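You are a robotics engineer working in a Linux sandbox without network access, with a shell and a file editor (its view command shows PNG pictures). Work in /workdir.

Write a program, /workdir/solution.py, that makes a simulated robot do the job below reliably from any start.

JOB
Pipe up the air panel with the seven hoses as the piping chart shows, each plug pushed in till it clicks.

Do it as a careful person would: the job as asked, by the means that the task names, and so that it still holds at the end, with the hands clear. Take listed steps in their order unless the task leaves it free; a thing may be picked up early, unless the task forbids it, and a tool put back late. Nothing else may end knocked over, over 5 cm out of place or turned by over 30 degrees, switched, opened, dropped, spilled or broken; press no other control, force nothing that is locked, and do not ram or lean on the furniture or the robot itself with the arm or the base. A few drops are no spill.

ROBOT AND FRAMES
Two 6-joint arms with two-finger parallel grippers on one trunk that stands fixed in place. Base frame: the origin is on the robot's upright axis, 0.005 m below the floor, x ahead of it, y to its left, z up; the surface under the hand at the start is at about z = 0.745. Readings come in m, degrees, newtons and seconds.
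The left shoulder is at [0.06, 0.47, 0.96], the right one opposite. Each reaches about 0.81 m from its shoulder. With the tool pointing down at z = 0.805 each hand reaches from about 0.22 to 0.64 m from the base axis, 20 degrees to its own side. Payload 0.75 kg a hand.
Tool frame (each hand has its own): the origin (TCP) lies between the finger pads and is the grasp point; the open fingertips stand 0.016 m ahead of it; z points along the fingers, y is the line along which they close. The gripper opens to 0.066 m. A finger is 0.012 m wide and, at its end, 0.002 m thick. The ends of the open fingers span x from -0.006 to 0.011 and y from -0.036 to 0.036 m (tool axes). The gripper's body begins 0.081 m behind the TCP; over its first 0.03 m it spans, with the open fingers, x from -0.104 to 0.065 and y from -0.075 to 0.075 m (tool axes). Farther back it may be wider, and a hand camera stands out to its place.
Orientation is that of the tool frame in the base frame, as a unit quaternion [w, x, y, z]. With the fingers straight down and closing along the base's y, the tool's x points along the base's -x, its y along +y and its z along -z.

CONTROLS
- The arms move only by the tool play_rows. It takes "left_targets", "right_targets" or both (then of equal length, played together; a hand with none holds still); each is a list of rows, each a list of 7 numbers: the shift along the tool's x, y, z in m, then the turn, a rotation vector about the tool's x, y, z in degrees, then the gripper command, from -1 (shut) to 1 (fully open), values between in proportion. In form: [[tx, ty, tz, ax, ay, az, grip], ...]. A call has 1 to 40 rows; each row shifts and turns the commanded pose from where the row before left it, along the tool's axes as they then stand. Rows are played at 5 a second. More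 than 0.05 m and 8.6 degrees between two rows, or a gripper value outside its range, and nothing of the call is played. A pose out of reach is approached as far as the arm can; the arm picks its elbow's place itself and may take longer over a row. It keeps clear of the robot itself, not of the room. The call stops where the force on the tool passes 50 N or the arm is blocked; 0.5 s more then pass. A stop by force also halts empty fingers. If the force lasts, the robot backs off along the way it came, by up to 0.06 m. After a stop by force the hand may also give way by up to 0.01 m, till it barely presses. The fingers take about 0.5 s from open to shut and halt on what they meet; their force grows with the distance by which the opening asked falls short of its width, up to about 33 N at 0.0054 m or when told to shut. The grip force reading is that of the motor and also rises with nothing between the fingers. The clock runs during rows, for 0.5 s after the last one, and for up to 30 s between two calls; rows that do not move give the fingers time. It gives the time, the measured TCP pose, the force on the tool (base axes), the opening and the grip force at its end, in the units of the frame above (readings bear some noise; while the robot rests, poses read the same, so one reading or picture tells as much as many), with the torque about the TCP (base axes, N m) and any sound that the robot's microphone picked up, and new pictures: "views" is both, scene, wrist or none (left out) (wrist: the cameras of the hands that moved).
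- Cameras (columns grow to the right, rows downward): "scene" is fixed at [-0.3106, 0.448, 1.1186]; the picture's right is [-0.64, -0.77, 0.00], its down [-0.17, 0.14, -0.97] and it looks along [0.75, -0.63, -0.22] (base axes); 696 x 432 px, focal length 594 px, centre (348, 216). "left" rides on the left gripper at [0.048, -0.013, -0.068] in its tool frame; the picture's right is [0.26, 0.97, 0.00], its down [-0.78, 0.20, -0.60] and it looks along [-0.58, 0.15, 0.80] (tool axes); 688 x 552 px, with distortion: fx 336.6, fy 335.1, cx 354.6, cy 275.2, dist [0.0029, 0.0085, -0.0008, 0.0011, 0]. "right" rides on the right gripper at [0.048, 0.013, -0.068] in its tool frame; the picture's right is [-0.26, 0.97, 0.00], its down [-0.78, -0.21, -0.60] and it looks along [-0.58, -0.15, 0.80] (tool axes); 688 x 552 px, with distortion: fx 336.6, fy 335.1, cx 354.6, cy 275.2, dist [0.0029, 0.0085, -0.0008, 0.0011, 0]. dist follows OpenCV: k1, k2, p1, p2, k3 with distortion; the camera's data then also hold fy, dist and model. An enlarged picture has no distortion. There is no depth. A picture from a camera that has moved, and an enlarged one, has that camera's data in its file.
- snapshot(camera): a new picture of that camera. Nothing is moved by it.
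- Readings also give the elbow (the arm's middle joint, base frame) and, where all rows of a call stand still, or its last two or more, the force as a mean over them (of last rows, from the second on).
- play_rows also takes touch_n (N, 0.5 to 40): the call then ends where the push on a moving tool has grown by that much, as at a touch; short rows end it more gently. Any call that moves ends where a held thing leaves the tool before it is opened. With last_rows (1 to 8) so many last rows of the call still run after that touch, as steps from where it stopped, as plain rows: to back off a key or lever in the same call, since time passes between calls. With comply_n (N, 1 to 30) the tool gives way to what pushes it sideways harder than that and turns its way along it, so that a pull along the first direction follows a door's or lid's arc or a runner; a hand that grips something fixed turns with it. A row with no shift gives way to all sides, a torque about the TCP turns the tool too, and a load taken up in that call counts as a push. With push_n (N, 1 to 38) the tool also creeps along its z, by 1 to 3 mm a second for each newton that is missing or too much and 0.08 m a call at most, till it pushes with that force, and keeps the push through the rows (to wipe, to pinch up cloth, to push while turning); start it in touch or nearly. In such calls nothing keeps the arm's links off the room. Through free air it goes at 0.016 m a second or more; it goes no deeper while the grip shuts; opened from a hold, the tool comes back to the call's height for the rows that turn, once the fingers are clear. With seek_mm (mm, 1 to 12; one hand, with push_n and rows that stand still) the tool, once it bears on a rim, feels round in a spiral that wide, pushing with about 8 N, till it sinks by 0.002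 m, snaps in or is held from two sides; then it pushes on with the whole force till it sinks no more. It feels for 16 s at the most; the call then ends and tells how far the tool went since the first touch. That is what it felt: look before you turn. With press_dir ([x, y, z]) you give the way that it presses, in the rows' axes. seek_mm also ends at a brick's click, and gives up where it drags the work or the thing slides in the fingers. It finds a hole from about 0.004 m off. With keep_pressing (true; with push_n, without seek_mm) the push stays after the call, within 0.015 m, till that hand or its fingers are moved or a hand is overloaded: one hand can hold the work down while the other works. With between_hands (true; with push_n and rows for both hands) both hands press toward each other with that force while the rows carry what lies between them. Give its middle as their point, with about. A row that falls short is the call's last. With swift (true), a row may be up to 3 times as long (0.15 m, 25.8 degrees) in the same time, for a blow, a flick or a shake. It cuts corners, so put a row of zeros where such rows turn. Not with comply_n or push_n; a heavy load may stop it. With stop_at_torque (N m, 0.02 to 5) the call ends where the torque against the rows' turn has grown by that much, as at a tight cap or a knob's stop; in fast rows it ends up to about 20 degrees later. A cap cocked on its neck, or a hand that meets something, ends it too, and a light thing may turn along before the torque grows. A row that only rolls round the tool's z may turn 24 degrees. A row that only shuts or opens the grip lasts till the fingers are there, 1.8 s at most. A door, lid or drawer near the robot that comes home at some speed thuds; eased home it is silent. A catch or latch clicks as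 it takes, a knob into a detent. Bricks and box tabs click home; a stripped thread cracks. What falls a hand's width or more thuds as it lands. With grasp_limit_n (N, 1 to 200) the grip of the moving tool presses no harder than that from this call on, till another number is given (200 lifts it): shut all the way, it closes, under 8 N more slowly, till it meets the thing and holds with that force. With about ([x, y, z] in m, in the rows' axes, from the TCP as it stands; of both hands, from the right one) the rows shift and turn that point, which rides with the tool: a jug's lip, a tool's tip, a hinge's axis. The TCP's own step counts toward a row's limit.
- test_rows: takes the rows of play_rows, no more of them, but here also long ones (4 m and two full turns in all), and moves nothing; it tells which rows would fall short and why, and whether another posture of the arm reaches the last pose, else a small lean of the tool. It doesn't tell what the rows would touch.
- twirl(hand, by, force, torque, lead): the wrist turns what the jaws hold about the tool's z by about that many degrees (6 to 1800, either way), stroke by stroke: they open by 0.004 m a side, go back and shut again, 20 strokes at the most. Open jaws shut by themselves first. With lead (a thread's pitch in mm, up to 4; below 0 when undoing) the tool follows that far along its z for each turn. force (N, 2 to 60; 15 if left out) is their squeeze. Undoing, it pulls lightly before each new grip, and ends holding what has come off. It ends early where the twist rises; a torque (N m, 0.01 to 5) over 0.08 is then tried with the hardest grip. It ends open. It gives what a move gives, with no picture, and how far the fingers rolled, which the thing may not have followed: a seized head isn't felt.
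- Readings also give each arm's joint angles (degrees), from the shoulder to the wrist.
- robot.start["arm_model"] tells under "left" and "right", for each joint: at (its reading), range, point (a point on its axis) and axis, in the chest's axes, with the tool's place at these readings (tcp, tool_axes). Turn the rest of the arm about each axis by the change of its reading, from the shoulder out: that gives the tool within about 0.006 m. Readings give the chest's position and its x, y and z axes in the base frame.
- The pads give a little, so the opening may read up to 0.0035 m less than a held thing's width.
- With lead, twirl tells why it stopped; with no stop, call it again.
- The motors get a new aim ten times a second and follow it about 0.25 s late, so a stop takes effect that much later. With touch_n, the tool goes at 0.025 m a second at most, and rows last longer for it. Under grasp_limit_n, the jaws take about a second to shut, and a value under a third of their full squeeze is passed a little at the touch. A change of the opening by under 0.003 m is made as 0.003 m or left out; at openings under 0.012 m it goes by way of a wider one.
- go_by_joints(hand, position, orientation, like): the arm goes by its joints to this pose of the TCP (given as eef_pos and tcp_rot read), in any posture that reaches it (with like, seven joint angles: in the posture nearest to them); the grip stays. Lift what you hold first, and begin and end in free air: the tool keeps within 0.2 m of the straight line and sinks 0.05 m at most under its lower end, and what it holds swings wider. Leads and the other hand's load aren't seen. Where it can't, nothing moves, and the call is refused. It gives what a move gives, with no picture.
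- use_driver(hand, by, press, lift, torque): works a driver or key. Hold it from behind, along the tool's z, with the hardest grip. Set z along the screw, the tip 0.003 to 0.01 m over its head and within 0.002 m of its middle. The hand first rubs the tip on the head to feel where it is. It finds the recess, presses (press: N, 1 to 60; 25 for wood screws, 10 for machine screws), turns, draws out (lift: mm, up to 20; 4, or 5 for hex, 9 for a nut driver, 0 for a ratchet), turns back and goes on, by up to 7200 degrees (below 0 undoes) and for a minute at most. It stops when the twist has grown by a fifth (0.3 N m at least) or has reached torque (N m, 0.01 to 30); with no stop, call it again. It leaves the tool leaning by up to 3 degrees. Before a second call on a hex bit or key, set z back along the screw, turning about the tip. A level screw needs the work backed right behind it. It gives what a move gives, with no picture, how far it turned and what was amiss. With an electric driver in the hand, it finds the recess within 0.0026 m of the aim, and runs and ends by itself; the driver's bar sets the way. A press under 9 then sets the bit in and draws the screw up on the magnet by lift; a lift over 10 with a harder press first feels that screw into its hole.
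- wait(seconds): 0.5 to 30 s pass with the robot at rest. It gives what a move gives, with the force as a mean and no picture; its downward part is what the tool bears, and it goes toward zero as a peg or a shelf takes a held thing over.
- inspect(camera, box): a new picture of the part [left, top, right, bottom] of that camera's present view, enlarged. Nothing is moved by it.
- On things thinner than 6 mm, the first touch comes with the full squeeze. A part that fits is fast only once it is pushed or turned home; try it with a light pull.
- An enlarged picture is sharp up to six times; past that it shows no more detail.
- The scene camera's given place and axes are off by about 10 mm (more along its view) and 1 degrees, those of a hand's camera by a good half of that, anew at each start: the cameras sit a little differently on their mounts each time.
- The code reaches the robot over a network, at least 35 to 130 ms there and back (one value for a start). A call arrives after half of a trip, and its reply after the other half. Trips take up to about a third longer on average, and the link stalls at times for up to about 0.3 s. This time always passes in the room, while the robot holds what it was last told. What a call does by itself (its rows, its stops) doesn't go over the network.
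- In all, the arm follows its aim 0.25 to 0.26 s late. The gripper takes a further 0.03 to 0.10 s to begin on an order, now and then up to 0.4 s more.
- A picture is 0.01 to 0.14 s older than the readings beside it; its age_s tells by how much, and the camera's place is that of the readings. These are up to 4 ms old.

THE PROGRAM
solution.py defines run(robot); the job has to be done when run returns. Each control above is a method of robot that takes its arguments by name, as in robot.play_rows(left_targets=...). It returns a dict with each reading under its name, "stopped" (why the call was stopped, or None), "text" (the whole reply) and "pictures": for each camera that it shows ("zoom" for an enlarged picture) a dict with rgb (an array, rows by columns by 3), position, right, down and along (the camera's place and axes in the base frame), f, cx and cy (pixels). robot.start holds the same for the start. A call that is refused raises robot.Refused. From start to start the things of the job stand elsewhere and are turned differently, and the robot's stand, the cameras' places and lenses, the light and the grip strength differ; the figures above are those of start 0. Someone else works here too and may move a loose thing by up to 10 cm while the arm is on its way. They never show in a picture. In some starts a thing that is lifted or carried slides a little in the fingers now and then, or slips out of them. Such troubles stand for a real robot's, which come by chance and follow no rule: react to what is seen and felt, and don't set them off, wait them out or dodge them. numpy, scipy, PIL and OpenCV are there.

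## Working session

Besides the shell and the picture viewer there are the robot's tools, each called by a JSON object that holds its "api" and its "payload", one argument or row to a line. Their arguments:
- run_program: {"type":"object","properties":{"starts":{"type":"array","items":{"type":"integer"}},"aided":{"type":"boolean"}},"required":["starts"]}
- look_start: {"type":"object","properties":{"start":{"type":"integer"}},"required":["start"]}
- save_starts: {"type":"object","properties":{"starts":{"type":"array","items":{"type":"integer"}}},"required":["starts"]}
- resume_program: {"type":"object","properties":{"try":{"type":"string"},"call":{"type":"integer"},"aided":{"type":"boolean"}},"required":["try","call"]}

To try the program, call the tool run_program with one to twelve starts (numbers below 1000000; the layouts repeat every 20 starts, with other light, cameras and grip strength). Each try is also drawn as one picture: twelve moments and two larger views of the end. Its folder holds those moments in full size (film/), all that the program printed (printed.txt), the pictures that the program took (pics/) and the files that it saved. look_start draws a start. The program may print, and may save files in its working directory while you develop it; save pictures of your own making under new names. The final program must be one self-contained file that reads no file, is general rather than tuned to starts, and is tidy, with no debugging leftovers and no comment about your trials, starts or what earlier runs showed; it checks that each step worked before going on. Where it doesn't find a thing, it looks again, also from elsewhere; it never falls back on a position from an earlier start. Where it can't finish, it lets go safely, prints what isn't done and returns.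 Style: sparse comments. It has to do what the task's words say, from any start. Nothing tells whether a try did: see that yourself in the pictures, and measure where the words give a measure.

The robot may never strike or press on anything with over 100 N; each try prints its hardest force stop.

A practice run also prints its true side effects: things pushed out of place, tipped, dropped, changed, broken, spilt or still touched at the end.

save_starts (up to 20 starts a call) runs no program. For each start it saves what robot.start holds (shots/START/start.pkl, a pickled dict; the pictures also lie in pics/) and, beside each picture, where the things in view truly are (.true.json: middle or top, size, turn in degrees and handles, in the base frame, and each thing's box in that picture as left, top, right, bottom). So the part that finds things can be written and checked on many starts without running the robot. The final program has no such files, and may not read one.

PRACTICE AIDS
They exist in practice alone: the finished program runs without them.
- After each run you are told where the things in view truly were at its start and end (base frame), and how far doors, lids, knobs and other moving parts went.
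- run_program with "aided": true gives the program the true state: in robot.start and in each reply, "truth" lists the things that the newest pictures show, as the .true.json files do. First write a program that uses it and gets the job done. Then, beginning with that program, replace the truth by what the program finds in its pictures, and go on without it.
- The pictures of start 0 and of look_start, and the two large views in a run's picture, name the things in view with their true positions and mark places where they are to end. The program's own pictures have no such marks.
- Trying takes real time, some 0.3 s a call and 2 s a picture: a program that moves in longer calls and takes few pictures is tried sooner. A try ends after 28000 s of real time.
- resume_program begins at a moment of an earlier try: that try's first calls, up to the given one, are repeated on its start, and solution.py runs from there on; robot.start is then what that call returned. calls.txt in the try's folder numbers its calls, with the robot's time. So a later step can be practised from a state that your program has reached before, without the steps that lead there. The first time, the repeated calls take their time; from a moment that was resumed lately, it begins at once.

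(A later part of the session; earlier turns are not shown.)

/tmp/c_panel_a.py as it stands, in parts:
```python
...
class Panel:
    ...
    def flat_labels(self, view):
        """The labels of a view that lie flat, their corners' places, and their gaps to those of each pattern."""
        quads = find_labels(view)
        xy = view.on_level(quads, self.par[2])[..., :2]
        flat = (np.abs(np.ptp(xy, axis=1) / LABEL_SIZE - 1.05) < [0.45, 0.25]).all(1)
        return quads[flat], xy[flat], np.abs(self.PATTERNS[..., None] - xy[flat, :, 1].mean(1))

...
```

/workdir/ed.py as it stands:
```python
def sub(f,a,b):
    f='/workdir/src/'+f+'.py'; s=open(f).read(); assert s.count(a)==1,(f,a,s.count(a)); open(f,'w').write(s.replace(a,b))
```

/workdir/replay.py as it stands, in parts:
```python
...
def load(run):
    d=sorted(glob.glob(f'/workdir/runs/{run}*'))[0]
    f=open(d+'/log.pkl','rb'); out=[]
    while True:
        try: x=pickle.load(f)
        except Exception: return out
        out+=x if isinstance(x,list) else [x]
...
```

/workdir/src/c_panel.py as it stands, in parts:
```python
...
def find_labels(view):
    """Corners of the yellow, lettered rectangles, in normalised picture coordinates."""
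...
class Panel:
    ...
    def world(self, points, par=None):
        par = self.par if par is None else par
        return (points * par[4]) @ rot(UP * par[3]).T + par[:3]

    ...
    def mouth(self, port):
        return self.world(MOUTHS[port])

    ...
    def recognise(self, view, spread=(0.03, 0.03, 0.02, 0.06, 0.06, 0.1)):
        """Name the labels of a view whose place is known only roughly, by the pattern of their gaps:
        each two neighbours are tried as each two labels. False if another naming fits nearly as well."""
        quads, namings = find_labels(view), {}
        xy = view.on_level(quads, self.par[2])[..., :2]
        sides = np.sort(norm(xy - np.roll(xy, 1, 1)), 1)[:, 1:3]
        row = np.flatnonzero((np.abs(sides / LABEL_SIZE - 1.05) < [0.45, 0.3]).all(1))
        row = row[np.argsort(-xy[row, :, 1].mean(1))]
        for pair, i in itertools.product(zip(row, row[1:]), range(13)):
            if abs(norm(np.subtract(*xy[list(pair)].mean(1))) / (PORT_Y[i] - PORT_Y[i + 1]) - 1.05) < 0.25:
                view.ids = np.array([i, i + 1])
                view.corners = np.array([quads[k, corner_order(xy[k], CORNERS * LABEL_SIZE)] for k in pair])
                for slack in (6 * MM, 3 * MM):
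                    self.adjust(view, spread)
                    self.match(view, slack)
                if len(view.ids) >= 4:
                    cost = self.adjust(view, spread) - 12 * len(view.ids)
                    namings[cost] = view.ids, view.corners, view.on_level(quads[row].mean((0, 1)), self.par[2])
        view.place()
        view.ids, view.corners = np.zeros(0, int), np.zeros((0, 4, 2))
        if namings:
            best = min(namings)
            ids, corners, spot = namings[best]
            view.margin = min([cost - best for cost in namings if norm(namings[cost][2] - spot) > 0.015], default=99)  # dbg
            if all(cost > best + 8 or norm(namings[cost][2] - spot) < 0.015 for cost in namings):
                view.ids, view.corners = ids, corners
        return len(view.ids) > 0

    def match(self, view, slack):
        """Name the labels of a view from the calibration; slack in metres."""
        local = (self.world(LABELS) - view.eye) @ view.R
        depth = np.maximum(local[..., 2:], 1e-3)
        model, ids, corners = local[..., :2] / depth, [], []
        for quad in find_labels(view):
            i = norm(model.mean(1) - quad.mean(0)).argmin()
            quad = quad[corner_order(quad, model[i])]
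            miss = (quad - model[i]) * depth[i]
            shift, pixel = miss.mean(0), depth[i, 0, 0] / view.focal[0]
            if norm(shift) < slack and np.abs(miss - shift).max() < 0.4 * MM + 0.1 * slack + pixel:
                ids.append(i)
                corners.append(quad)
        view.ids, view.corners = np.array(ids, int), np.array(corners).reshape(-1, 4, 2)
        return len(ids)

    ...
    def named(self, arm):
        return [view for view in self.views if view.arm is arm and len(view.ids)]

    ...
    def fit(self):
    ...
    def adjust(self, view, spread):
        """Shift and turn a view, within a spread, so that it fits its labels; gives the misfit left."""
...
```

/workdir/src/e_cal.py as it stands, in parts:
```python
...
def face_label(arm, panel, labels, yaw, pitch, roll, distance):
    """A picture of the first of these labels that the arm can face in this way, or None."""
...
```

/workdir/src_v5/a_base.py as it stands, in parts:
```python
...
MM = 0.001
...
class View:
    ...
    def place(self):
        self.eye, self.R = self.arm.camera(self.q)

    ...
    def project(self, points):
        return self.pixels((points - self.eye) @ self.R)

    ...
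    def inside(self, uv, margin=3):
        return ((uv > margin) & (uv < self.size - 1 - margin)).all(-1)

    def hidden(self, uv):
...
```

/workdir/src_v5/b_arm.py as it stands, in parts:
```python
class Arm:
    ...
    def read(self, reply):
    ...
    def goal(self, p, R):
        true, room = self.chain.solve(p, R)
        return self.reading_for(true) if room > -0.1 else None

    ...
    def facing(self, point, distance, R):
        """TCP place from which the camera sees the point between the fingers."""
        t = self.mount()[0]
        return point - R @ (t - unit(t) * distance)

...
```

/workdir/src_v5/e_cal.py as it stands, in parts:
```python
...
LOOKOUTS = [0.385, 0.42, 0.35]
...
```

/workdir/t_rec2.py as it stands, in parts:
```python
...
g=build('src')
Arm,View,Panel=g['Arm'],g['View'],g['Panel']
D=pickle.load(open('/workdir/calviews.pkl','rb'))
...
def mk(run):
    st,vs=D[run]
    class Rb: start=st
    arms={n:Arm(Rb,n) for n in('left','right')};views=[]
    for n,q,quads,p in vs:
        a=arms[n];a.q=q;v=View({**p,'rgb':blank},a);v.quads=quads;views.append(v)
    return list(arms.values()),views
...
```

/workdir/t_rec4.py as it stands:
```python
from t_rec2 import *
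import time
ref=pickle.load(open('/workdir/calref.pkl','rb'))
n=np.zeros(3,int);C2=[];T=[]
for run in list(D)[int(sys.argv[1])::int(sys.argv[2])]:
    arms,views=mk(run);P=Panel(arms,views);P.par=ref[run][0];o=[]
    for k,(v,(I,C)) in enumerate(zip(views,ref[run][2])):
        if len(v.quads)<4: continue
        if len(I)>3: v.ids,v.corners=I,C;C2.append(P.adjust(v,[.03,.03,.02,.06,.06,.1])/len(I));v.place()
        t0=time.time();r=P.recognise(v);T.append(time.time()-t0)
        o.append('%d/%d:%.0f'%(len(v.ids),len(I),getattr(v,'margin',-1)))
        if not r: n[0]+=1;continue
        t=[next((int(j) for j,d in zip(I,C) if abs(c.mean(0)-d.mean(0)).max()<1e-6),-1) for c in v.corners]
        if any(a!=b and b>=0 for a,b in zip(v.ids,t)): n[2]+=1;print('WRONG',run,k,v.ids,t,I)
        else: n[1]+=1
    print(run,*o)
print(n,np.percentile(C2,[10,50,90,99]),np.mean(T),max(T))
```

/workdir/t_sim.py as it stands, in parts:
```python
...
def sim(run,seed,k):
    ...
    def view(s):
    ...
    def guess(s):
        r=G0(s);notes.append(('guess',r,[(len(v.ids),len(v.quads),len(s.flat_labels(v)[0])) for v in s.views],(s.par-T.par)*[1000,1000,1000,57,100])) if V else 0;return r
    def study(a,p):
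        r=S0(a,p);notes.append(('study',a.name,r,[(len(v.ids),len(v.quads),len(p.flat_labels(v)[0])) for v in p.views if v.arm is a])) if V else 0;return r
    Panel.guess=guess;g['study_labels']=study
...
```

```bash
cd /workdir && python - <<'EOF'
from ed import sub
s=open('src/c_panel.py').read()
a=s.index('                if len(view.ids) >= 4:'); b=s.index('    def match(self, view, slack):')
new='''                if len(view.ids) >= 3:
                    names = set(zip(view.ids, view.corners[..., 0].max(1)))
                    namings.append((self.adjust(view, spread) - 15 * len(names), names, view.ids, view.corners))
        view.place()
        view.ids, view.corners = np.zeros(0, int), np.zeros((0, 4, 2))
        if namings:
            least, best, ids, corners = min(namings, key=lambda naming: naming[0])
            view.margin = min([cost - least for cost, names, *_ in namings if not names & best], default=99)  # dbg
            if len(best) >= 4 and all(cost > least + 10 or names & best for cost, names, *_ in namings):
                view.ids, view.corners = ids, corners
        return len(view.ids) > 0

'''
s=s[:a]+new+s[b:]
s=s.replace('quads, namings = find_labels(view), {}','quads, namings = find_labels(view), []')
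open('src/c_panel.py','w').write(s)
s=open('t_sim.py').read()
s=s.replace(",len(s.flat_labels(v)[0])","").replace(",len(p.flat_labels(v)[0])","")
open('t_sim.py','w').write(s)
EOF
export OMP_NUM_THREADS=1; (python t_sim.py 0 24 1.0 v > /tmp/s1.txt &  python t_rec4.py 0 4; wait); cut -c1-220 /tmp/s1.txt
```

```text
020_start1 8/8:30 8/8:34 7/7:36 4/4:32 0/3:99 5/5:16 4/4:14 5/5:13 0/4:3 0/3:0 4/4:99 0/2:-1 0/5:7 8/8:32 5/5:22 4/4:13 0/3:64 0/4:11 0/3:0 0/3:30
020_start4 9/9:42 8/8:47 6/6:27 0/5:2 6/6:13 4/4:162 5/5:10 0/6:2 5/5:11 0/4:24 0/4:0 0/4:0 0/3:200 0/2:-1 0/3:34 7/7:16 4/4:46 4/4:15 0/3:0 4/4:99 0/3:29 5/5:23
020_start9 4/4:38 7/7:36 7/7:32 7/7:26 0/2:-1 5/5:16 0/4:2 6/6:18 4/4:222 5/5:18 0/2:-1 9/9:28 6/6:17 0/4:5 0/3:60 0/4:12 0/3:0 0/2:-1 7/7:27 7/7:62
021_start16 8/8:46 5/5:23 0/2:-1 5/5:16 7/7:30 9/9:41 4/4:158 7/7:20 6/6:48 4/4:30 4/4:96 5/5:85 0/3:56 0/2:-1 0/2:-1 0/3:31 6/6:30 6/6:51 5/5:50 5/5:11 0/3:99 4/4:47 0/3:33 4/4:13
021_start20 6/0:35 0/3:98 0/3:188 5/5:25 8/8:34 7/7:65 0/2:-1 7/7:28 6/6:22 0/4:54 4/4:106 4/4:104 4/4:13 0/3:38 5/5:22 5/5:27 5/5:13 5/5:58 4/4:12 5/5:21
022_start33 5/5:23 8/8:41 8/8:34 0/3:154 6/6:30 5/5:15 6/6:21 0/6:4 0/5:1 0/5:5 0/4:6 4/4:90 4/4:14 0/2:-1 8/8:38 4/4:14 4/4:12 0/3:56 0/3:1 0/4:5 0/3:70 0/3:28 0/3:30
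022_start39 6/6:32 7/7:37 8/8:35 5/5:17 7/7:32 5/5:21 4/4:99 0/4:1 0/4:0 0/2:-1 0/3:146 0/3:38 8/8:30 6/6:13 0/5:3 0/4:11 4/4:99 0/3:44 0/2:-1 6/6:32 6/6:26
027_start23 7/7:34 4/4:34 0/5:9 6/6:27 7/7:37 4/4:59 7/7:26 4/4:31 0/3:51 4/4:14 5/5:15 4/4:37 0/3:59 0/2:-1 0/3:0 0/3:37 6/6:32 5/5:34 4/4:51 0/3:23 4/4:14
027_start28 5/5:23 7/7:28 4/4:30 0/3:195 5/5:25 0/3:99 6/6:30 0/4:7 0/5:7 0/4:0 0/4:1 0/4:0 0/3:99 0/3:32 0/2:-1 0/6:8 4/4:119 0/4:10 0/3:1 0/2:-1 0/3:99 0/3:52 0/3:34 0/3:2
028_start15 5/5:17 8/8:29 7/7:26 5/5:21 6/6:14 6/6:13 0/4:0 4/4:219 0/2:-1 5/5:16 0/2:-1 8/8:27 4/4:12 0/4:6 0/3:51 0/4:28 0/3:1 0/3:68 0/3:29 0/2:-1
028_start41 4/4:38 7/7:38 8/8:36 8/8:39 4/4:11 5/5:11 0/5:5 0/3:0 0/3:99 5/5:25 8/8:45 5/5:20 5/5:22 0/3:64 0/4:7 0/3:0 0/3:74 0/2:-1
[103 130   0] [ 1.89  3.41  7.79 14.15] 0.6871089802279493 1.7576677799224854
030_start609 0 [1.37 2.38 0.55 0.97] low 26 [(np.float64(0.54), [(21, 22), (11, 13)])]
028_start15 1 [0.73 1.56 0.75 1.38] low 21 [(np.float64(0.42), [(23, 23), (10, 13)])]
027_start26 2 [1.3  2.96 0.53 1.1 ] low 19 [(np.float64(0.53), [(13, 15), (21, 22)])]
022_start40 3 [2.2  5.36 0.78 1.19] low 26 [(np.float64(0.47), [(13, 16), (22, 22)])]
028_start21 4 [0.74 0.95 0.92 1.64] low 17 [(np.float64(0.49), [(22, 22), (12, 14)])]
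022_start38 5 [0.52 0.83 1.97 3.79] low 25 [(np.float64(0.51), [(19, 20), (13, 15)])]
027_start30 6 [0.85 1.4  2.34 4.7 ] low 23 [(np.float64(0.44), [(11, 15), (18, 19)])]
027_start24 7 [0.57 0.76 1.59 3.9 ] low 18 [(np.float64(0.48), [(19, 20), (15, 16)])]
030_start609 8 [1.2  1.73 0.98 1.72] low 19 [(np.float64(0.42), [(22, 22), (12, 14)])]
028_start15 9 [0.96 1.34 1.54 2.26] low 27 [(np.float64(0.46), [(22, 22), (11, 13)])]
027_start26 10 [1.61 2.31 0.69 1.69] low 29 [(np.float64(0.45), [(12, 15), (22, 22)])]
022_start40 11 [0.9  1.83 0.76 2.35] low 23 [(np.float64(0.51), [(14, 16), (21, 21)])]
028_start21 12 [0.62 1.12 2.17 3.3 ] low 25 [(np.float64(0.49), [(22, 22), (12, 14)])]
022_start38
  13
  FAILED
  ('guess', False, [(0, 0), (0, 0), (0, 0), (0, 0), (0, 0), (0, 1), (0, 1), (0, 3)], array([ -50.12, -122.8 ,  -10.04,   -1.12,   -2.45]))
  ('guess', False, [(4, 4), (0, 2), (0, 1), (0, 0), (0, 0), (0, 1), (0, 2), (0, 3)], array([-13.83,  -5.46,  10.49,   1.16,  -1.29]))
  ('guess', False, [(0, 0), (0, 0), (0, 0), (0, 0), (0, 0), (0, 0), (0, 0), (0, 0)], array([ -50.12, -122.8 ,  -10.04,   -1.12,   -2.45]))
027_start30 14 [0.86 1.46 1.62 3.37] low 17 [(np.float64(0.54), [(12, 14), (20, 21)])]
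027_start24 15 [1.17 1.87 1.11 3.7 ] low 24 [(np.float64(0.54), [(19, 20), (15, 16)])]
030_start609 16 [0.8  1.95 2.7  5.49] low 27 [(np.float64(0.49), [(22, 22), (10, 13)])]
028_start15 17 [1.04 2.39 1.64 2.67] low 23 [(np.float64(0.53), [(22, 22), (10, 12)])]
027_start26 18 [2.24 6.63 0.51 1.36] low 26 [(np.float64(0.48), [(12, 15), (21, 22)])]
022_start40 19 [0.75 1.54 1.18 2.14] low 21 [(np.float64(0.44), [(14, 16), (20, 21)])]
028_start21 20 [1.24 2.94 1.19 1.48] low 23 [(np.float64(0.47), [(21, 22), (12, 14)])]
022_start38 21 [0.61 1.29 0.65 1.74] low 24 [(np.float64(0.51), [(21, 21), (12, 15)])]
027_start30 22 [2.96 7.88 1.43 3.34] low 27 [(np.float64(0.48), [(16, 18), (20, 20)])]
027_start24 23 [1.72 3.78 0.74 1.29] low 26 [(np.float64(0.47), [(19, 20), (14, 16)])]
```

```bash
cd /workdir && python - <<'EOF'
from ed import sub
sub('e_cal','''    for x in LOOKOUTS:
        for arm in arms:''','''    for x in LOOKOUTS[0] + np.array([0, 0.04, 0.075, -0.035]):
        for arm in arms:''')
EOF
cat > t_rec5.py <<'EOF'
from t_rec2 import *
import time
ref=pickle.load(open('/workdir/calref.pkl','rb'))
for run in list(D):
    arms,views=mk(run);P=Panel(arms,views[:8]);t0=time.time();ok=P.guess()
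    wrong=sum(any(i!=j and abs(c.mean(0)-d.mean(0)).max()<1e-6 for i,c in zip(*f) for j,d in zip(v.ids,v.corners)) for f,v in zip(ref[run][2],views))
    print(run,ok,wrong,[len(v.ids) for v in views[:8]],(P.par-ref[run][0])*[1000,1000,1000,57,100],round(time.time()-t0))
EOF
export OMP_NUM_THREADS=1; (python t_sim.py 24 56 1.5 v > /tmp/s1.txt &  python t_rec5.py; wait); cut -c1-200 /tmp/s1.txt
```

```text
020_start1 True 0 [8, 8, 7, 4, 0, 0, 0, 5] [-23.12   3.14   4.22   0.83  -0.71] 11
020_start10 True 0 [6, 0, 0, 0, 0, 5, 7, 8] [-7.24 -3.8   1.52 -0.4  -0.91] 9
020_start11 True 0 [8, 5, 0, 0, 0, 4, 6, 8] [-4.88 -0.38  4.44  0.5   0.23] 8
020_start3 True 0 [7, 4, 0, 0, 0, 5, 7, 7] [-13.68  -0.37   7.32   0.3   -0.37] 9
020_start4 True 0 [9, 8, 6, 0, 0, 0, 0, 6] [-14.03   0.14   3.39   0.61  -0.35] 11
020_start5 True 0 [0, 5, 8, 9, 0, 0, 4, 6] [-12.94   6.87   9.4    0.66   0.39] 10
020_start6 True 0 [5, 0, 0, 0, 0, 5, 5, 7] [-5.1   0.35 -3.91  0.24 -0.69] 7
020_start8 True 0 [8, 8, 4, 0, 0, 0, 0, 5] [-15.17   4.55  -8.79   1.     0.44] 10
020_start9 True 0 [4, 7, 7, 7, 0, 0, 0, 5] [-26.26   6.87   7.14   1.52  -1.77] 11
021_start12 True 0 [0, 6, 8, 8, 0, 0, 0, 5] [-14.35   1.95   1.99   0.9   -0.5 ] 9
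021_start14 True 0 [6, 0, 0, 0, 0, 6, 8, 8] [-12.85  -6.79  12.5   -0.65  -1.1 ] 10
021_start15 True 0 [0, 6, 6, 8, 0, 0, 0, 5] [-5.35  1.96  3.27 -0.12 -0.42] 10
021_start16 True 0 [8, 5, 0, 0, 0, 5, 7, 9] [-15.21  -0.18   0.42   0.32  -0.13] 11
021_start17 True 0 [9, 9, 6, 0, 0, 0, 0, 6] [-14.56   2.16   7.38   0.82  -0.14] 11
021_start18 True 0 [7, 7, 5, 0, 0, 0, 0, 5] [-1.45  3.99 -5.87  0.57  0.29] 9
021_start19 True 0 [0, 6, 8, 7, 0, 0, 4, 6] [-4.22 -3.07 -0.9  -0.01 -0.13] 12
021_start20 True 0 [6, 0, 0, 0, 0, 5, 8, 7] [-10.48   1.44   4.85   0.17  -0.79] 11
021_start22 True 0 [7, 8, 6, 0, 0, 0, 4, 5] [-11.98   2.37   4.4    0.3   -0.01] 10
022_start27 True 0 [7, 4, 0, 0, 0, 4, 6, 6] [-7.71  7.53 -5.77  1.17 -0.09] 9
022_start29 True 0 [4, 7, 8, 7, 0, 0, 0, 0] [-18.33   0.84   1.22   0.88  -1.51] 10
022_start33 True 0 [0, 5, 8, 8, 0, 0, 0, 6] [-13.06   4.64   0.98  -0.19  -0.17] 10
022_start35 True 0 [0, 6, 7, 8, 0, 0, 0, 6] [-2.92  2.3   8.12  0.25 -0.16] 10
022_start37 True 0 [9, 7, 5, 0, 0, 0, 0, 5] [-7.07  8.58 -6.5   0.99  0.04] 10
022_start38 True 0 [0, 5, 6, 7, 0, 0, 0, 6] [-5.25 -3.27 -4.29  0.14 -0.27] 7
022_start39 True 0 [0, 6, 7, 8, 0, 0, 5, 7] [-1.8   2.07  0.15 -0.1  -0.1 ] 12
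022_start40 True 0 [6, 0, 0, 0, 0, 5, 7, 6] [-8.8   0.25 -0.6   0.21 -0.73] 10
022_start42 True 0 [7, 7, 5, 0, 0, 0, 4, 6] [ -8.94   4.66 -12.23   0.03   0.1 ] 9
027_start21 True 0 [7, 8, 6, 0, 0, 0, 0, 6] [-20.59   6.02  -1.18   0.61  -0.7 ] 10
027_start23 True 0 [7, 4, 0, 0, 0, 5, 6, 7] [-8.94  1.65  0.27  0.56 -0.2 ] 10
027_start24 True 0 [8, 8, 5, 0, 0, 0, 0, 6] [-12.5   -1.62 -10.11   0.24  -0.54] 11
027_start25 True 0 [8, 8, 4, 0, 0, 0, 4, 6] [-12.48   2.48  -0.01   0.47   0.38] 10
027_start26 True 0 [5, 0, 0, 0, 4, 6, 7, 8] [-9.3  -4.05 12.93  0.   -1.29] 8
027_start28 True 0 [5, 7, 4, 0, 0, 0, 0, 5] [-4.99  4.62 -5.14  0.74  0.49] 8
027_start30 True 0 [6, 4, 0, 0, 0, 5, 7, 8] [-7.26  3.28 -1.15  0.42  0.34] 8
027_start31 True 0 [8, 5, 0, 0, 0, 4, 6, 8] [-10.56  -0.12   2.97   0.47   0.12] 10
027_start32 True 0 [8, 8, 6, 0, 0, 0, 0, 5] [-7.89 -4.06 -1.85  0.16 -0.26] 9
028_start15 True 0 [0, 5, 8, 7, 0, 0, 0, 5] [-3.29  6.44 -0.41  0.29  0.  ] 10
028_start21 True 0 [7, 8, 6, 0, 0, 0, 0, 6] [-20.61   5.32  -0.62   0.63  -0.77] 10
028_start34 True 0 [6, 0, 0, 0, 0, 5, 7, 6] [ -9.89  -0.32 -18.08   0.06  -0.66] 9
028_start36 True 0 [8, 4, 0, 0, 0, 4, 7, 8] [-14.08   3.68  -1.88   0.59   0.24] 10
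028_start41 True 0 [4, 7, 8, 8, 0, 0, 0, 4] [-19.64   3.21  10.04   0.74  -0.84] 10
028_start43 True 0 [7, 4, 0, 0, 0, 5, 6, 6] [-9.8  -1.66  6.99  0.32  0.14] 9
030_start609 True 0 [4, 7, 7, 7, 0, 0, 0, 0] [-17.22   3.88   8.71   1.04  -1.76] 7
030_start811 True 0 [7, 4, 0, 0, 0, 5, 7, 9] [-15.08  11.54  -5.14   0.76   0.41] 11
030_start609 24 [1.47 2.53 3.82 8.11] low 19 [(np.float64(0.52), [(21, 22), (9, 12)])]
028_start15 25 [1.21 1.9  0.88 1.39] low 18 [(np.float64(0.46), [(22, 23), (12, 14)])]
027_start26 26 [1.54 2.68 1.05 1.7 ] low 16 [(np.float64(0.49), [(10, 13), (22, 23)])]
022_start40 27 [1.22 2.58 0.49 1.23] low 21 [(np.float64(0.52), [(14, 16), (20, 21)])]
028_start21 28 [0.35 0.65 0.72 1.34] low 21 [(np.float64(0.49), [(22, 22), (14, 16)])]
022_start38 29 [0.54 1.14 1.78 2.93] low 27 [(np.float64(0.45), [(21, 21), (14, 15)])]
027_start30 30 [2.09 3.36 1.32 3.13] low 16 [(np.float64(0.49), [(12, 16), (20, 20)])]
027_start24 31 [2.63 8.13 0.74 1.53] low 28 [(np.float64(0.51), [(19, 20), (15, 16)])]
030_start609
  32
  FAILED
  ('guess', True, [(0, 1), (4, 4), (5, 5), (4, 4), (0, 0), (0, 0), (0, 0), (0, 0)], array([ -0.06, -20.71,  -4.51,  -3.1 ,   0.92]))
  ('study', 'left', True, [(1, 1), (4, 4), (5, 5), (4, 4), (3, 3), (4, 4), (8, 8), (1, 1), (4, 4), (2, 2), (1, 1), (1, 1), (1, 1), (0, 0), (2, 2), (1, 1), (1, 1), (1, 1), (2, 2), (2, 2), (3, 3), (2, 2
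  ('study', 'right', False, [(0, 0), (0, 0), (0, 0), (0, 0), (0, 4), (0, 3), (0, 3), (0, 2), (0, 1)])
  ('guess', True, [(0, 1), (0, 0), (0, 0), (0, 0), (0, 1), (4, 4), (4, 4), (4, 4)], array([ -6.67, -24.9 , -14.65,  -3.06,   0.61]))
  ('study', 'left', True, [(1, 1), (4, 4), (4, 4), (4, 4), (3, 3), (4, 4), (7, 7), (1, 1), (4, 4), (2, 2), (1, 1), (1, 1), (1, 1), (1, 1), (1, 1), (1, 1), (2, 2), (1, 1), (3, 3), (2, 2), (4, 4), (2, 2
  ('study', 'right', False, [(0, 1), (0, 0), (0, 0), (0, 0), (0, 4), (0, 4), (0, 3), (0, 2), (0, 1)])
  ('guess', True, [(0, 2), (0, 0), (0, 0), (0, 0), (0, 1), (4, 4), (4, 4), (4, 4)], array([ -5.02, -22.24,  -3.5 ,  -3.01,  -0.06]))
  ('study', 'left', True, [(1, 1), (4, 4), (4, 4), (4, 4), (4, 4), (5, 5), (7, 7), (1, 1), (4, 4), (1, 1), (1, 1), (2, 2), (1, 1), (1, 1), (1, 1), (1, 1), (1, 1), (1, 1), (2, 2), (3, 3), (3, 3), (2, 2
  ('study', 'right', False, [(0, 2), (0, 0), (0, 0), (0, 0), (0, 4), (0, 3), (0, 3), (0, 2), (0, 1)])
  ('guess', True, [(0, 0), (0, 0), (0, 0), (0, 0), (0, 1), (4, 4), (4, 4), (5, 5)], array([ -2.87, -19.04,  -6.  ,  -2.84,   0.31]))
  ('study', 'left', True, [(1, 1), (4, 4), (4, 4), (5, 5), (4, 4), (4, 4), (7, 7), (1, 1), (3, 3), (2, 2), (1, 1), (1, 1), (1, 1), (1, 1), (1, 1), (1, 1), (2, 2), (1, 1), (2, 2), (2, 2), (3, 3), (2, 2
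  ('study', 'right', False, [(0, 0), (0, 0), (0, 0), (0, 0), (0, 4), (0, 3), (0, 3), (0, 2), (0, 1)])
028_start15 33 [0.92 1.22 1.42 2.46] low 16 [(np.float64(0.48), [(22, 22), (11, 13)])]
027_start26 34 [0.31 0.81 0.62 1.91] low 24 [(np.float64(0.46), [(12, 15), (22, 22)])]
022_start40 35 [1.24 2.73 0.67 2.02] low 14 [(np.float64(0.52), [(13, 16), (21, 21)])]
028_start21 36 [0.95 2.06 2.09 3.99] low 27 [(np.float64(0.45), [(21, 21), (12, 14)])]
022_start38 37 [1.28 2.17 2.32 7.88] low 15 [(np.float64(0.5), [(19, 20), (13, 15)])]
027_start30
  38
  FAILED
  ('guess', False, [(5, 5), (0, 1), (0, 0), (0, 0), (0, 0), (0, 0), (0, 0), (0, 0)], array([  1.39,   3.98, -27.49,   1.31,  -2.7 ]))
  ('guess', False, [(0, 0), (0, 0), (0, 1), (0, 1), (0, 0), (0, 0), (0, 2), (4, 4)], array([  3.35,   4.86, -27.73,   0.66,  -2.99]))
  ('guess', False, [(5, 5), (0, 2), (0, 0), (0, 0), (0, 1), (0, 2), (0, 2), (0, 3)], array([ -6.32,   3.4 , -35.62,   0.93,  -3.65]))
  ('guess', False, [(0, 0), (0, 0), (0, 0), (0, 0), (0, 0), (0, 0), (0, 0), (0, 3)], array([-46.27,  60.04,  -6.4 ,  -1.23,  -0.68]))
027_start24 39 [0.68 1.   2.28 5.66] low 27 [(np.float64(0.48), [(19, 20), (14, 16)])]
030_start609 40 [0.96 1.77 2.08 4.3 ] low 21 [(np.float64(0.53), [(22, 22), (11, 13)])]
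028_start15 41 [0.91 2.79 0.55 0.93] low 19 [(np.float64(0.45), [(23, 23), (10, 12)])]
027_start26 42 [1.33 3.43 0.46 0.86] low 17 [(np.float64(0.46), [(12, 15), (22, 22)])]
022_start40 43 [1.01 2.56 0.7  1.15] low 22 [(np.float64(0.49), [(14, 16), (21, 21)])]
028_start21 44 [0.62 1.84 2.75 4.6 ] low 29 [(np.float64(0.5), [(21, 21), (10, 13)])]
022_start38 45 [1.3  3.34 2.75 5.92] low 25 [(np.float64(0.47), [(19, 20), (14, 15)])]
027_start30 46 [1.55 3.38 0.64 1.22] low 17 [(np.float64(0.5), [(13, 15), (19, 20)])]
027_start24 47 [0.61 1.55 0.52 0.75] low 32 [(np.float64(0.48), [(19, 20), (14, 16)])]
030_start609 48 [0.5  1.03 1.38 3.36] low 22 [(np.float64(0.45), [(22, 22), (9, 12)])]
028_start15
  49
  FAILED
  ('guess', True, [(0, 3), (5, 5), (5, 5), (5, 5), (0, 0), (0, 0), (0, 0), (0, 0)], array([ 1.98,  4.89, 16.5 , -0.32,  0.65]))
  ('study', 'left', True, [(3, 3), (5, 5), (5, 5), (5, 5), (3, 3), (5, 5), (7, 7), (2, 2), (4, 4), (3, 3), (1, 1), (2, 2), (3, 3), (3, 3), (2, 2), (3, 3), (2, 2), (2, 2), (1, 1), (3, 3), (4, 4), (3, 3
  ('study', 'right', False, [(0, 0), (0, 0), (0, 0), (0, 0), (0, 3), (0, 2), (0, 1)])
  ('guess', True, [(0, 0), (0, 0), (0, 0), (0, 0), (0, 2), (5, 5), (5, 5), (6, 6)], array([ 5.98,  4.78,  2.02, -0.19,  0.44]))
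  ('study', 'left', True, [(2, 2), (5, 5), (5, 5), (6, 6), (3, 3), (4, 4), (7, 7), (2, 2), (4, 4), (3, 3), (1, 1), (2, 2), (3, 3), (3, 3), (2, 2), (3, 3), (2, 2), (1, 1), (2, 2), (3, 3), (3, 3), (3, 3
  ('study', 'right', False, [(0, 0), (0, 0), (0, 0), (0, 0), (0, 3), (0, 2), (0, 1)])
  ('guess', True, [(0, 0), (0, 0), (0, 0), (0, 0), (0, 3), (5, 5), (5, 5), (4, 4)], array([ 0.08,  7.22, -2.62,  0.26,  1.18]))
  ('study', 'left', True, [(3, 3), (5, 5), (5, 5), (4, 4), (3, 3), (5, 5), (7, 7), (1, 1), (4, 4), (3, 3), (1, 1), (2, 2), (3, 3), (3, 3), (2, 2), (1, 1), (2, 2), (2, 2), (2, 2), (3, 3), (3, 3), (3, 3
  ('study', 'right', False, [(0, 0), (0, 0), (0, 0), (0, 0), (0, 4), (0, 3), (0, 2), (0, 1)])
  ('guess', True, [(0, 0), (0, 0), (0, 0), (0, 0), (0, 2), (6, 6), (6, 6), (5, 5)], array([ 3.47, -3.26, -1.99, -0.29,  0.13]))
  ('study', 'left', True, [(2, 2), (6, 6), (6, 6), (5, 5), (4, 4), (5, 5), (8, 8), (2, 2), (4, 4), (4, 4), (1, 1), (2, 2), (3, 3), (2, 2), (2, 2), (1, 1), (2, 2), (2, 2), (3, 3), (3, 3), (4, 4), (2, 2
  ('study', 'right', False, [(0, 0), (0, 0), (0, 0), (0, 0), (0, 4), (0, 3), (0, 2), (0, 1)])
027_start26 50 [1.1  1.89 1.74 3.59] low 19 [(np.float64(0.5), [(12, 15), (22, 22)])]
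022_start40 51 [0.75 1.69 1.26 2.51] low 13 [(np.float64(0.51), [(14, 17), (21, 21)])]
028_start21 52 [0.56 1.4  4.2  8.12] low 25 [(np.float64(0.5), [(21, 22), (12, 14)])]
022_start38 53 [2.5  4.95 0.95 2.13] low 13 [(np.float64(0.44), [(21, 21), (13, 15)])]
027_start30
  54
  FAILED
  ('guess', False, [(0, 3), (0, 3), (0, 0), (0, 0), (0, 0), (0, 0), (0, 0), (0, 0)], array([-34.18,  63.39, -11.27,  -1.72,  -0.2 ]))
  ('guess', True, [(0, 1), (0, 1), (0, 1), (0, 1), (0, 0), (0, 0), (0, 2), (6, 6)], array([38.25, 10.22, -6.97, -4.02,  0.61]))
  ('study', 'left', False, [(0, 0), (0, 0), (0, 2), (6, 6), (0, 3), (0, 5), (0, 3), (0, 4), (0, 6), (0, 5)])
  ('guess', True, [(6, 6), (0, 3), (0, 0), (0, 0), (0, 1), (0, 2), (0, 3), (0, 2)], array([ 34.79,  13.35, -11.41,  -3.73,   0.2 ]))
  ('study', 'left', False, [(6, 6), (0, 3), (0, 0), (0, 0), (0, 5), (0, 6), (0, 5), (0, 5), (0, 6), (0, 3)])
  ('guess', False, [(0, 1), (0, 2), (0, 0), (0, 0), (0, 0), (0, 0), (0, 0), (0, 0)], array([-34.18,  63.39, -11.27,  -1.72,  -0.2 ]))
027_start24 55 [1.48 3.67 1.3  3.07] low 34 [(np.float64(0.53), [(18, 19), (15, 17)])]
```

```bash
cd /workdir && python - <<'EOF'
from ed import sub
sub('e_cal','def face_label(arm, panel, labels, yaw, pitch, roll, distance):','def face_label(arm, panel, labels, yaw, pitch, roll, distance, beyond=-0.02):')
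sub('e_cal','- 0.02 * panel.inward','+ beyond * panel.inward')
sub('e_cal','''        view = face_label(arm, panel, [i], 0, 15, -10, 0.25)
        if view and (panel.match(view, 14 * MM) if panel.named(arm) else panel.recognise(view)):''','''        view = face_label(arm, panel, [i], 0, 5, -15, 0.27, 0.05)
        if view and panel.recognise(view):''')
sub('c_panel','''        self.fit()
        return len({i for view in self.views for i in view.ids}) >= 6''','''        if len({i for view in self.views for i in view.ids}) < 5:
            return False
        self.fit()
        return True''')
EOF
export OMP_NUM_THREADS=1; (python t_sim.py 24 42 1.5 v > /tmp/s1.txt &  python t_sim.py 42 60 1.5 v > /tmp/s2.txt; wait); cut -c1-200 /tmp/s1.txt /tmp/s2.txt
```

```text
030_start609 24 [1.03 1.96 4.2  7.61] low 22 [(np.float64(0.51), [(22, 22), (9, 12)])]
028_start15 25 [1.72 2.81 2.21 4.43] low 17 [(np.float64(0.46), [(22, 23), (11, 13)])]
027_start26 26 [1.58 2.82 0.43 1.21] low 21 [(np.float64(0.51), [(10, 13), (23, 23)])]
022_start40 27 [0.48 0.92 0.7  1.45] low 20 [(np.float64(0.51), [(14, 16), (21, 21)])]
028_start21 28 [0.32 0.67 1.66 3.09] low 20 [(np.float64(0.52), [(22, 22), (13, 15)])]
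022_start38 29 [0.61 1.08 0.95 1.95] low 30 [(np.float64(0.5), [(21, 21), (14, 15)])]
027_start30 30 [1.38 2.61 1.23 1.86] low 19 [(np.float64(0.52), [(11, 15), (20, 20)])]
027_start24 31 [0.92 2.52 1.99 3.6 ] low 26 [(np.float64(0.54), [(19, 20), (15, 16)])]
030_start609 32 [1.93 2.6  2.28 6.89] low 11 [(np.float64(0.5), [(22, 22), (12, 14)])]
028_start15 33 [1.59 2.97 0.92 1.33] low 14 [(np.float64(0.5), [(21, 22), (11, 13)])]
027_start26 34 [0.66 0.93 1.33 2.47] low 22 [(np.float64(0.46), [(12, 15), (22, 22)])]
022_start40 35 [0.51 0.77 0.35 0.94] low 16 [(np.float64(0.48), [(13, 16), (22, 22)])]
028_start21 36 [1.38 2.02 2.74 5.32] low 26 [(np.float64(0.53), [(21, 21), (12, 14)])]
022_start38 37 [1.53 2.04 2.42 4.81] low 15 [(np.float64(0.55), [(19, 20), (14, 16)])]
027_start30 38 [0.52 0.75 1.47 3.86] low 20 [(np.float64(0.47), [(13, 15), (16, 20)])]
027_start24 39 [1.09 2.64 2.4  4.49] low 24 [(np.float64(0.53), [(19, 20), (14, 16)])]
030_start609 40 [0.8  1.31 1.8  3.69] low 25 [(np.float64(0.45), [(21, 22), (11, 13)])]
028_start15 41 [0.72 1.16 3.86 7.66] low 19 [(np.float64(0.49), [(23, 23), (9, 12)])]
027_start26 42 [1.39 3.2  1.81 3.33] low 19 [(np.float64(0.45), [(12, 15), (22, 22)])]
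022_start40 43 [1.99 5.65 1.52 2.23] low 15 [(np.float64(0.52), [(14, 16), (21, 21)])]
028_start21 44 [1.25 3.01 4.2  8.27] low 27 [(np.float64(0.46), [(21, 21), (11, 13)])]
022_start38 45 [0.85 1.72 2.87 7.55] low 27 [(np.float64(0.48), [(19, 20), (15, 16)])]
027_start30 46 [1.96 5.15 0.95 2.  ] low 16 [(np.float64(0.47), [(12, 15), (20, 20)])]
027_start24 47 [1.   2.28 1.17 3.68] low 33 [(np.float64(0.49), [(19, 20), (13, 16)])]
030_start609 48 [0.88 1.98 2.88 4.4 ] low 24 [(np.float64(0.42), [(22, 22), (9, 12)])]
028_start15
  49
  FAILED
  ('guess', True, [(0, 3), (5, 5), (5, 5), (5, 5), (0, 0), (0, 0), (0, 0), (0, 0)], array([ 1.98,  4.89, 16.5 , -0.32,  0.65]))
  ('study', 'left', True, [(3, 3), (5, 5), (5, 5), (5, 5), (6, 6), (5, 5), (7, 7), (2, 2), (4, 4), (2, 2), (1, 1), (2, 2), (3, 3), (3, 3), (2, 2), (2, 2), (2, 2), (2, 2), (2, 2), (3, 3), (3, 3), (3, 3
  ('study', 'right', False, [(0, 0), (0, 0), (0, 0), (0, 0), (0, 1)])
  ('guess', True, [(0, 0), (0, 0), (0, 0), (0, 0), (0, 3), (5, 5), (5, 5), (5, 5)], array([ 4.07,  4.49, -7.31, -0.29,  1.17]))
  ('study', 'left', True, [(3, 3), (5, 5), (5, 5), (5, 5), (6, 6), (4, 4), (8, 8), (2, 2), (4, 4), (2, 2), (1, 1), (2, 2), (3, 3), (3, 3), (2, 2), (2, 2), (2, 2), (2, 2), (2, 2), (3, 3), (4, 4), (3, 3
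  ('study', 'right', False, [(0, 0), (0, 0), (0, 0), (0, 0), (0, 1)])
  ('guess', True, [(0, 0), (0, 0), (0, 0), (0, 0), (0, 3), (5, 5), (0, 3), (5, 5)], array([-0.07,  5.07, -0.71,  0.04,  0.53]))
  ('study', 'left', True, [(3, 3), (5, 5), (3, 3), (5, 5), (6, 6), (5, 5), (7, 7), (2, 2), (4, 4), (4, 4), (1, 1), (2, 2), (3, 3), (2, 2), (2, 2), (2, 2), (2, 2), (2, 2), (2, 2), (3, 3), (4, 4), (2, 2
  ('study', 'right', False, [(0, 0), (0, 0), (0, 0), (0, 0), (0, 1)])
  ('guess', True, [(0, 0), (0, 0), (0, 0), (0, 0), (0, 2), (6, 6), (6, 6), (6, 6)], array([ 2.61,  3.1 , 14.14, -0.49,  0.94]))
  ('study', 'left', True, [(2, 2), (6, 6), (6, 6), (6, 6), (6, 6), (5, 5), (7, 7), (2, 2), (4, 4), (3, 3), (1, 1), (2, 2), (3, 3), (3, 3), (2, 2), (2, 2), (2, 2), (3, 3), (2, 2), (3, 3), (4, 4), (3, 3
  ('study', 'right', False, [(0, 0), (0, 0), (0, 0), (0, 0), (0, 1)])
027_start26 50 [2.06 5.86 0.8  1.77] low 19 [(np.float64(0.52), [(12, 15), (23, 23)])]
022_start40 51 [1.08 2.4  1.05 2.41] low 12 [(np.float64(0.55), [(14, 17), (21, 21)])]
028_start21 52 [0.62 2.1  1.83 2.72] low 30 [(np.float64(0.53), [(22, 22), (13, 15)])]
022_start38 53 [2.03 3.79 2.91 5.49] low 16 [(np.float64(0.49), [(21, 21), (13, 15)])]
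027_start30 54 [2.52 4.69 1.05 2.14] low 21 [(np.float64(0.54), [(13, 15), (20, 20)])]
027_start24 55 [0.92 2.12 1.69 2.2 ] low 32 [(np.float64(0.51), [(18, 19), (15, 17)])]
030_start609
  56
  FAILED
  ('guess', True, [(0, 2), (5, 5), (5, 5), (0, 2), (0, 0), (0, 0), (0, 0), (0, 0)], array([-9.94, 27.21, -1.35,  2.8 ,  1.28]))
  ('study', 'left', True, [(2, 2), (5, 5), (5, 5), (2, 2), (6, 6), (6, 6), (6, 6), (2, 2), (4, 4), (2, 2), (1, 1), (2, 2), (2, 2), (1, 1), (2, 2), (1, 1), (2, 2), (1, 1), (2, 2), (2, 2), (2, 2), (2, 2
  ('study', 'right', False, [(0, 0), (0, 0), (0, 0), (0, 0), (0, 3)])
  ('guess', True, [(0, 0), (0, 0), (0, 0), (0, 0), (0, 2), (4, 4), (5, 5), (5, 5)], array([-16.01,  28.43,   5.12,   3.03,  -0.  ]))
  ('study', 'left', True, [(2, 2), (4, 4), (5, 5), (5, 5), (6, 6), (6, 6), (6, 6), (2, 2), (4, 4), (2, 2), (1, 1), (2, 2), (2, 2), (2, 2), (2, 2), (1, 1), (2, 2), (1, 1), (2, 2), (3, 3), (2, 2), (2, 2
  ('study', 'right', False, [(0, 0), (0, 0), (0, 0), (0, 0), (0, 5)])
  ('guess', False, [(0, 1), (0, 0), (0, 0), (0, 0), (0, 2), (0, 4), (4, 4), (0, 4)], array([ 15.5 , -11.7 , -11.79,   6.8 ,  -2.81]))
  ('guess', False, [(0, 0), (0, 0), (0, 0), (0, 2), (0, 0), (0, 0), (0, 0), (0, 0)], array([  24.67, -233.22,  -11.79,   -7.96,   -2.81]))
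028_start15 57 [0.76 2.34 3.7  8.82] low 26 [(np.float64(0.5), [(22, 22), (9, 12)])]
027_start26 58 [0.53 1.1  0.61 1.42] low 17 [(np.float64(0.48), [(12, 15), (24, 24)])]
022_start40 59 [1.36 3.33 0.58 1.9 ] low 21 [(np.float64(0.43), [(14, 16), (21, 21)])]
```

```bash
cd /workdir && cat > t_boot.py <<'EOF'
from t_rec2 import *
import cv2
ref=pickle.load(open('/workdir/calref.pkl','rb'))
LAB=g['LABELS']
for c in [(0,5,-15,.27,.05),(0,15,-10,.25,-.02),(0,15,-20,.25,.03),(0,20,-20,.25,.04),(0,15,-25,.22,.02),(0,10,-20,.22,.02),(0,10,-25,.2,.02),(20,10,-20,.22,.02),(0,15,-25,.18,0)]:
  o=[]
  for run,k in (('030_start609',1),('028_start21',1),('027_start26',0),('030_start609',0),('027_start24',1)):
    arms,views=mk(run);a=arms[k];T=Panel(arms,[]);T.par=ref[run][0];a.opening=.066
    count=sum(T.mouth(i)[1]*a.side>-.05 for i in range(14));own=list(range(14))[::a.side][:max(6,count)];s=''
    for i in own[::-1][:6]:
        R=g['tool_axes'](c[0]*a.side,c[1],c[2]*a.side);q=a.goal(a.facing(T.world(LAB[i].mean(0))+c[4]*T.inward,c[3],R),R)
        if q is None: s+='-';continue
        a.q=q;v=View({**next(p for n,_,_,p in D[run][1] if n==a.name),'rgb':blank},a)
        s+='%x'%sum(v.inside(uv).all() and not v.hidden(uv).any() and cv2.contourArea(np.float32(uv))>200 and (uv[:,1].max()<330 or abs(uv[:,0]-350).max()<150) for uv in v.project(T.world(LAB)))
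    o.append(s)
  print(c,*o)
EOF
python t_boot.py
```

```text
(0, 5, -15, 0.27, 0.05) ----65 ----65 --7776 -66668 -77675
(0, 15, -10, 0.25, -0.02) --5522 -55432 -54453 334433 444421
(0, 15, -20, 0.25, 0.03) --7765 -77665 777776 445555 668665
(0, 20, -20, 0.25, 0.04) -66654 -77665 767766 446576 777665
(0, 15, -25, 0.22, 0.02) -66754 777665 777776 444466 778676
(0, 10, -20, 0.22, 0.02) ---654 --6465 -66756 344354 666454
(0, 10, -25, 0.2, 0.02) --6654 -77665 -67766 444365 776565
(20, 10, -20, 0.22, 0.02) ---542 ---543 --5554 -55565 -56653
(0, 15, -25, 0.18, 0) -56653 -55453 556755 344344 566454
```

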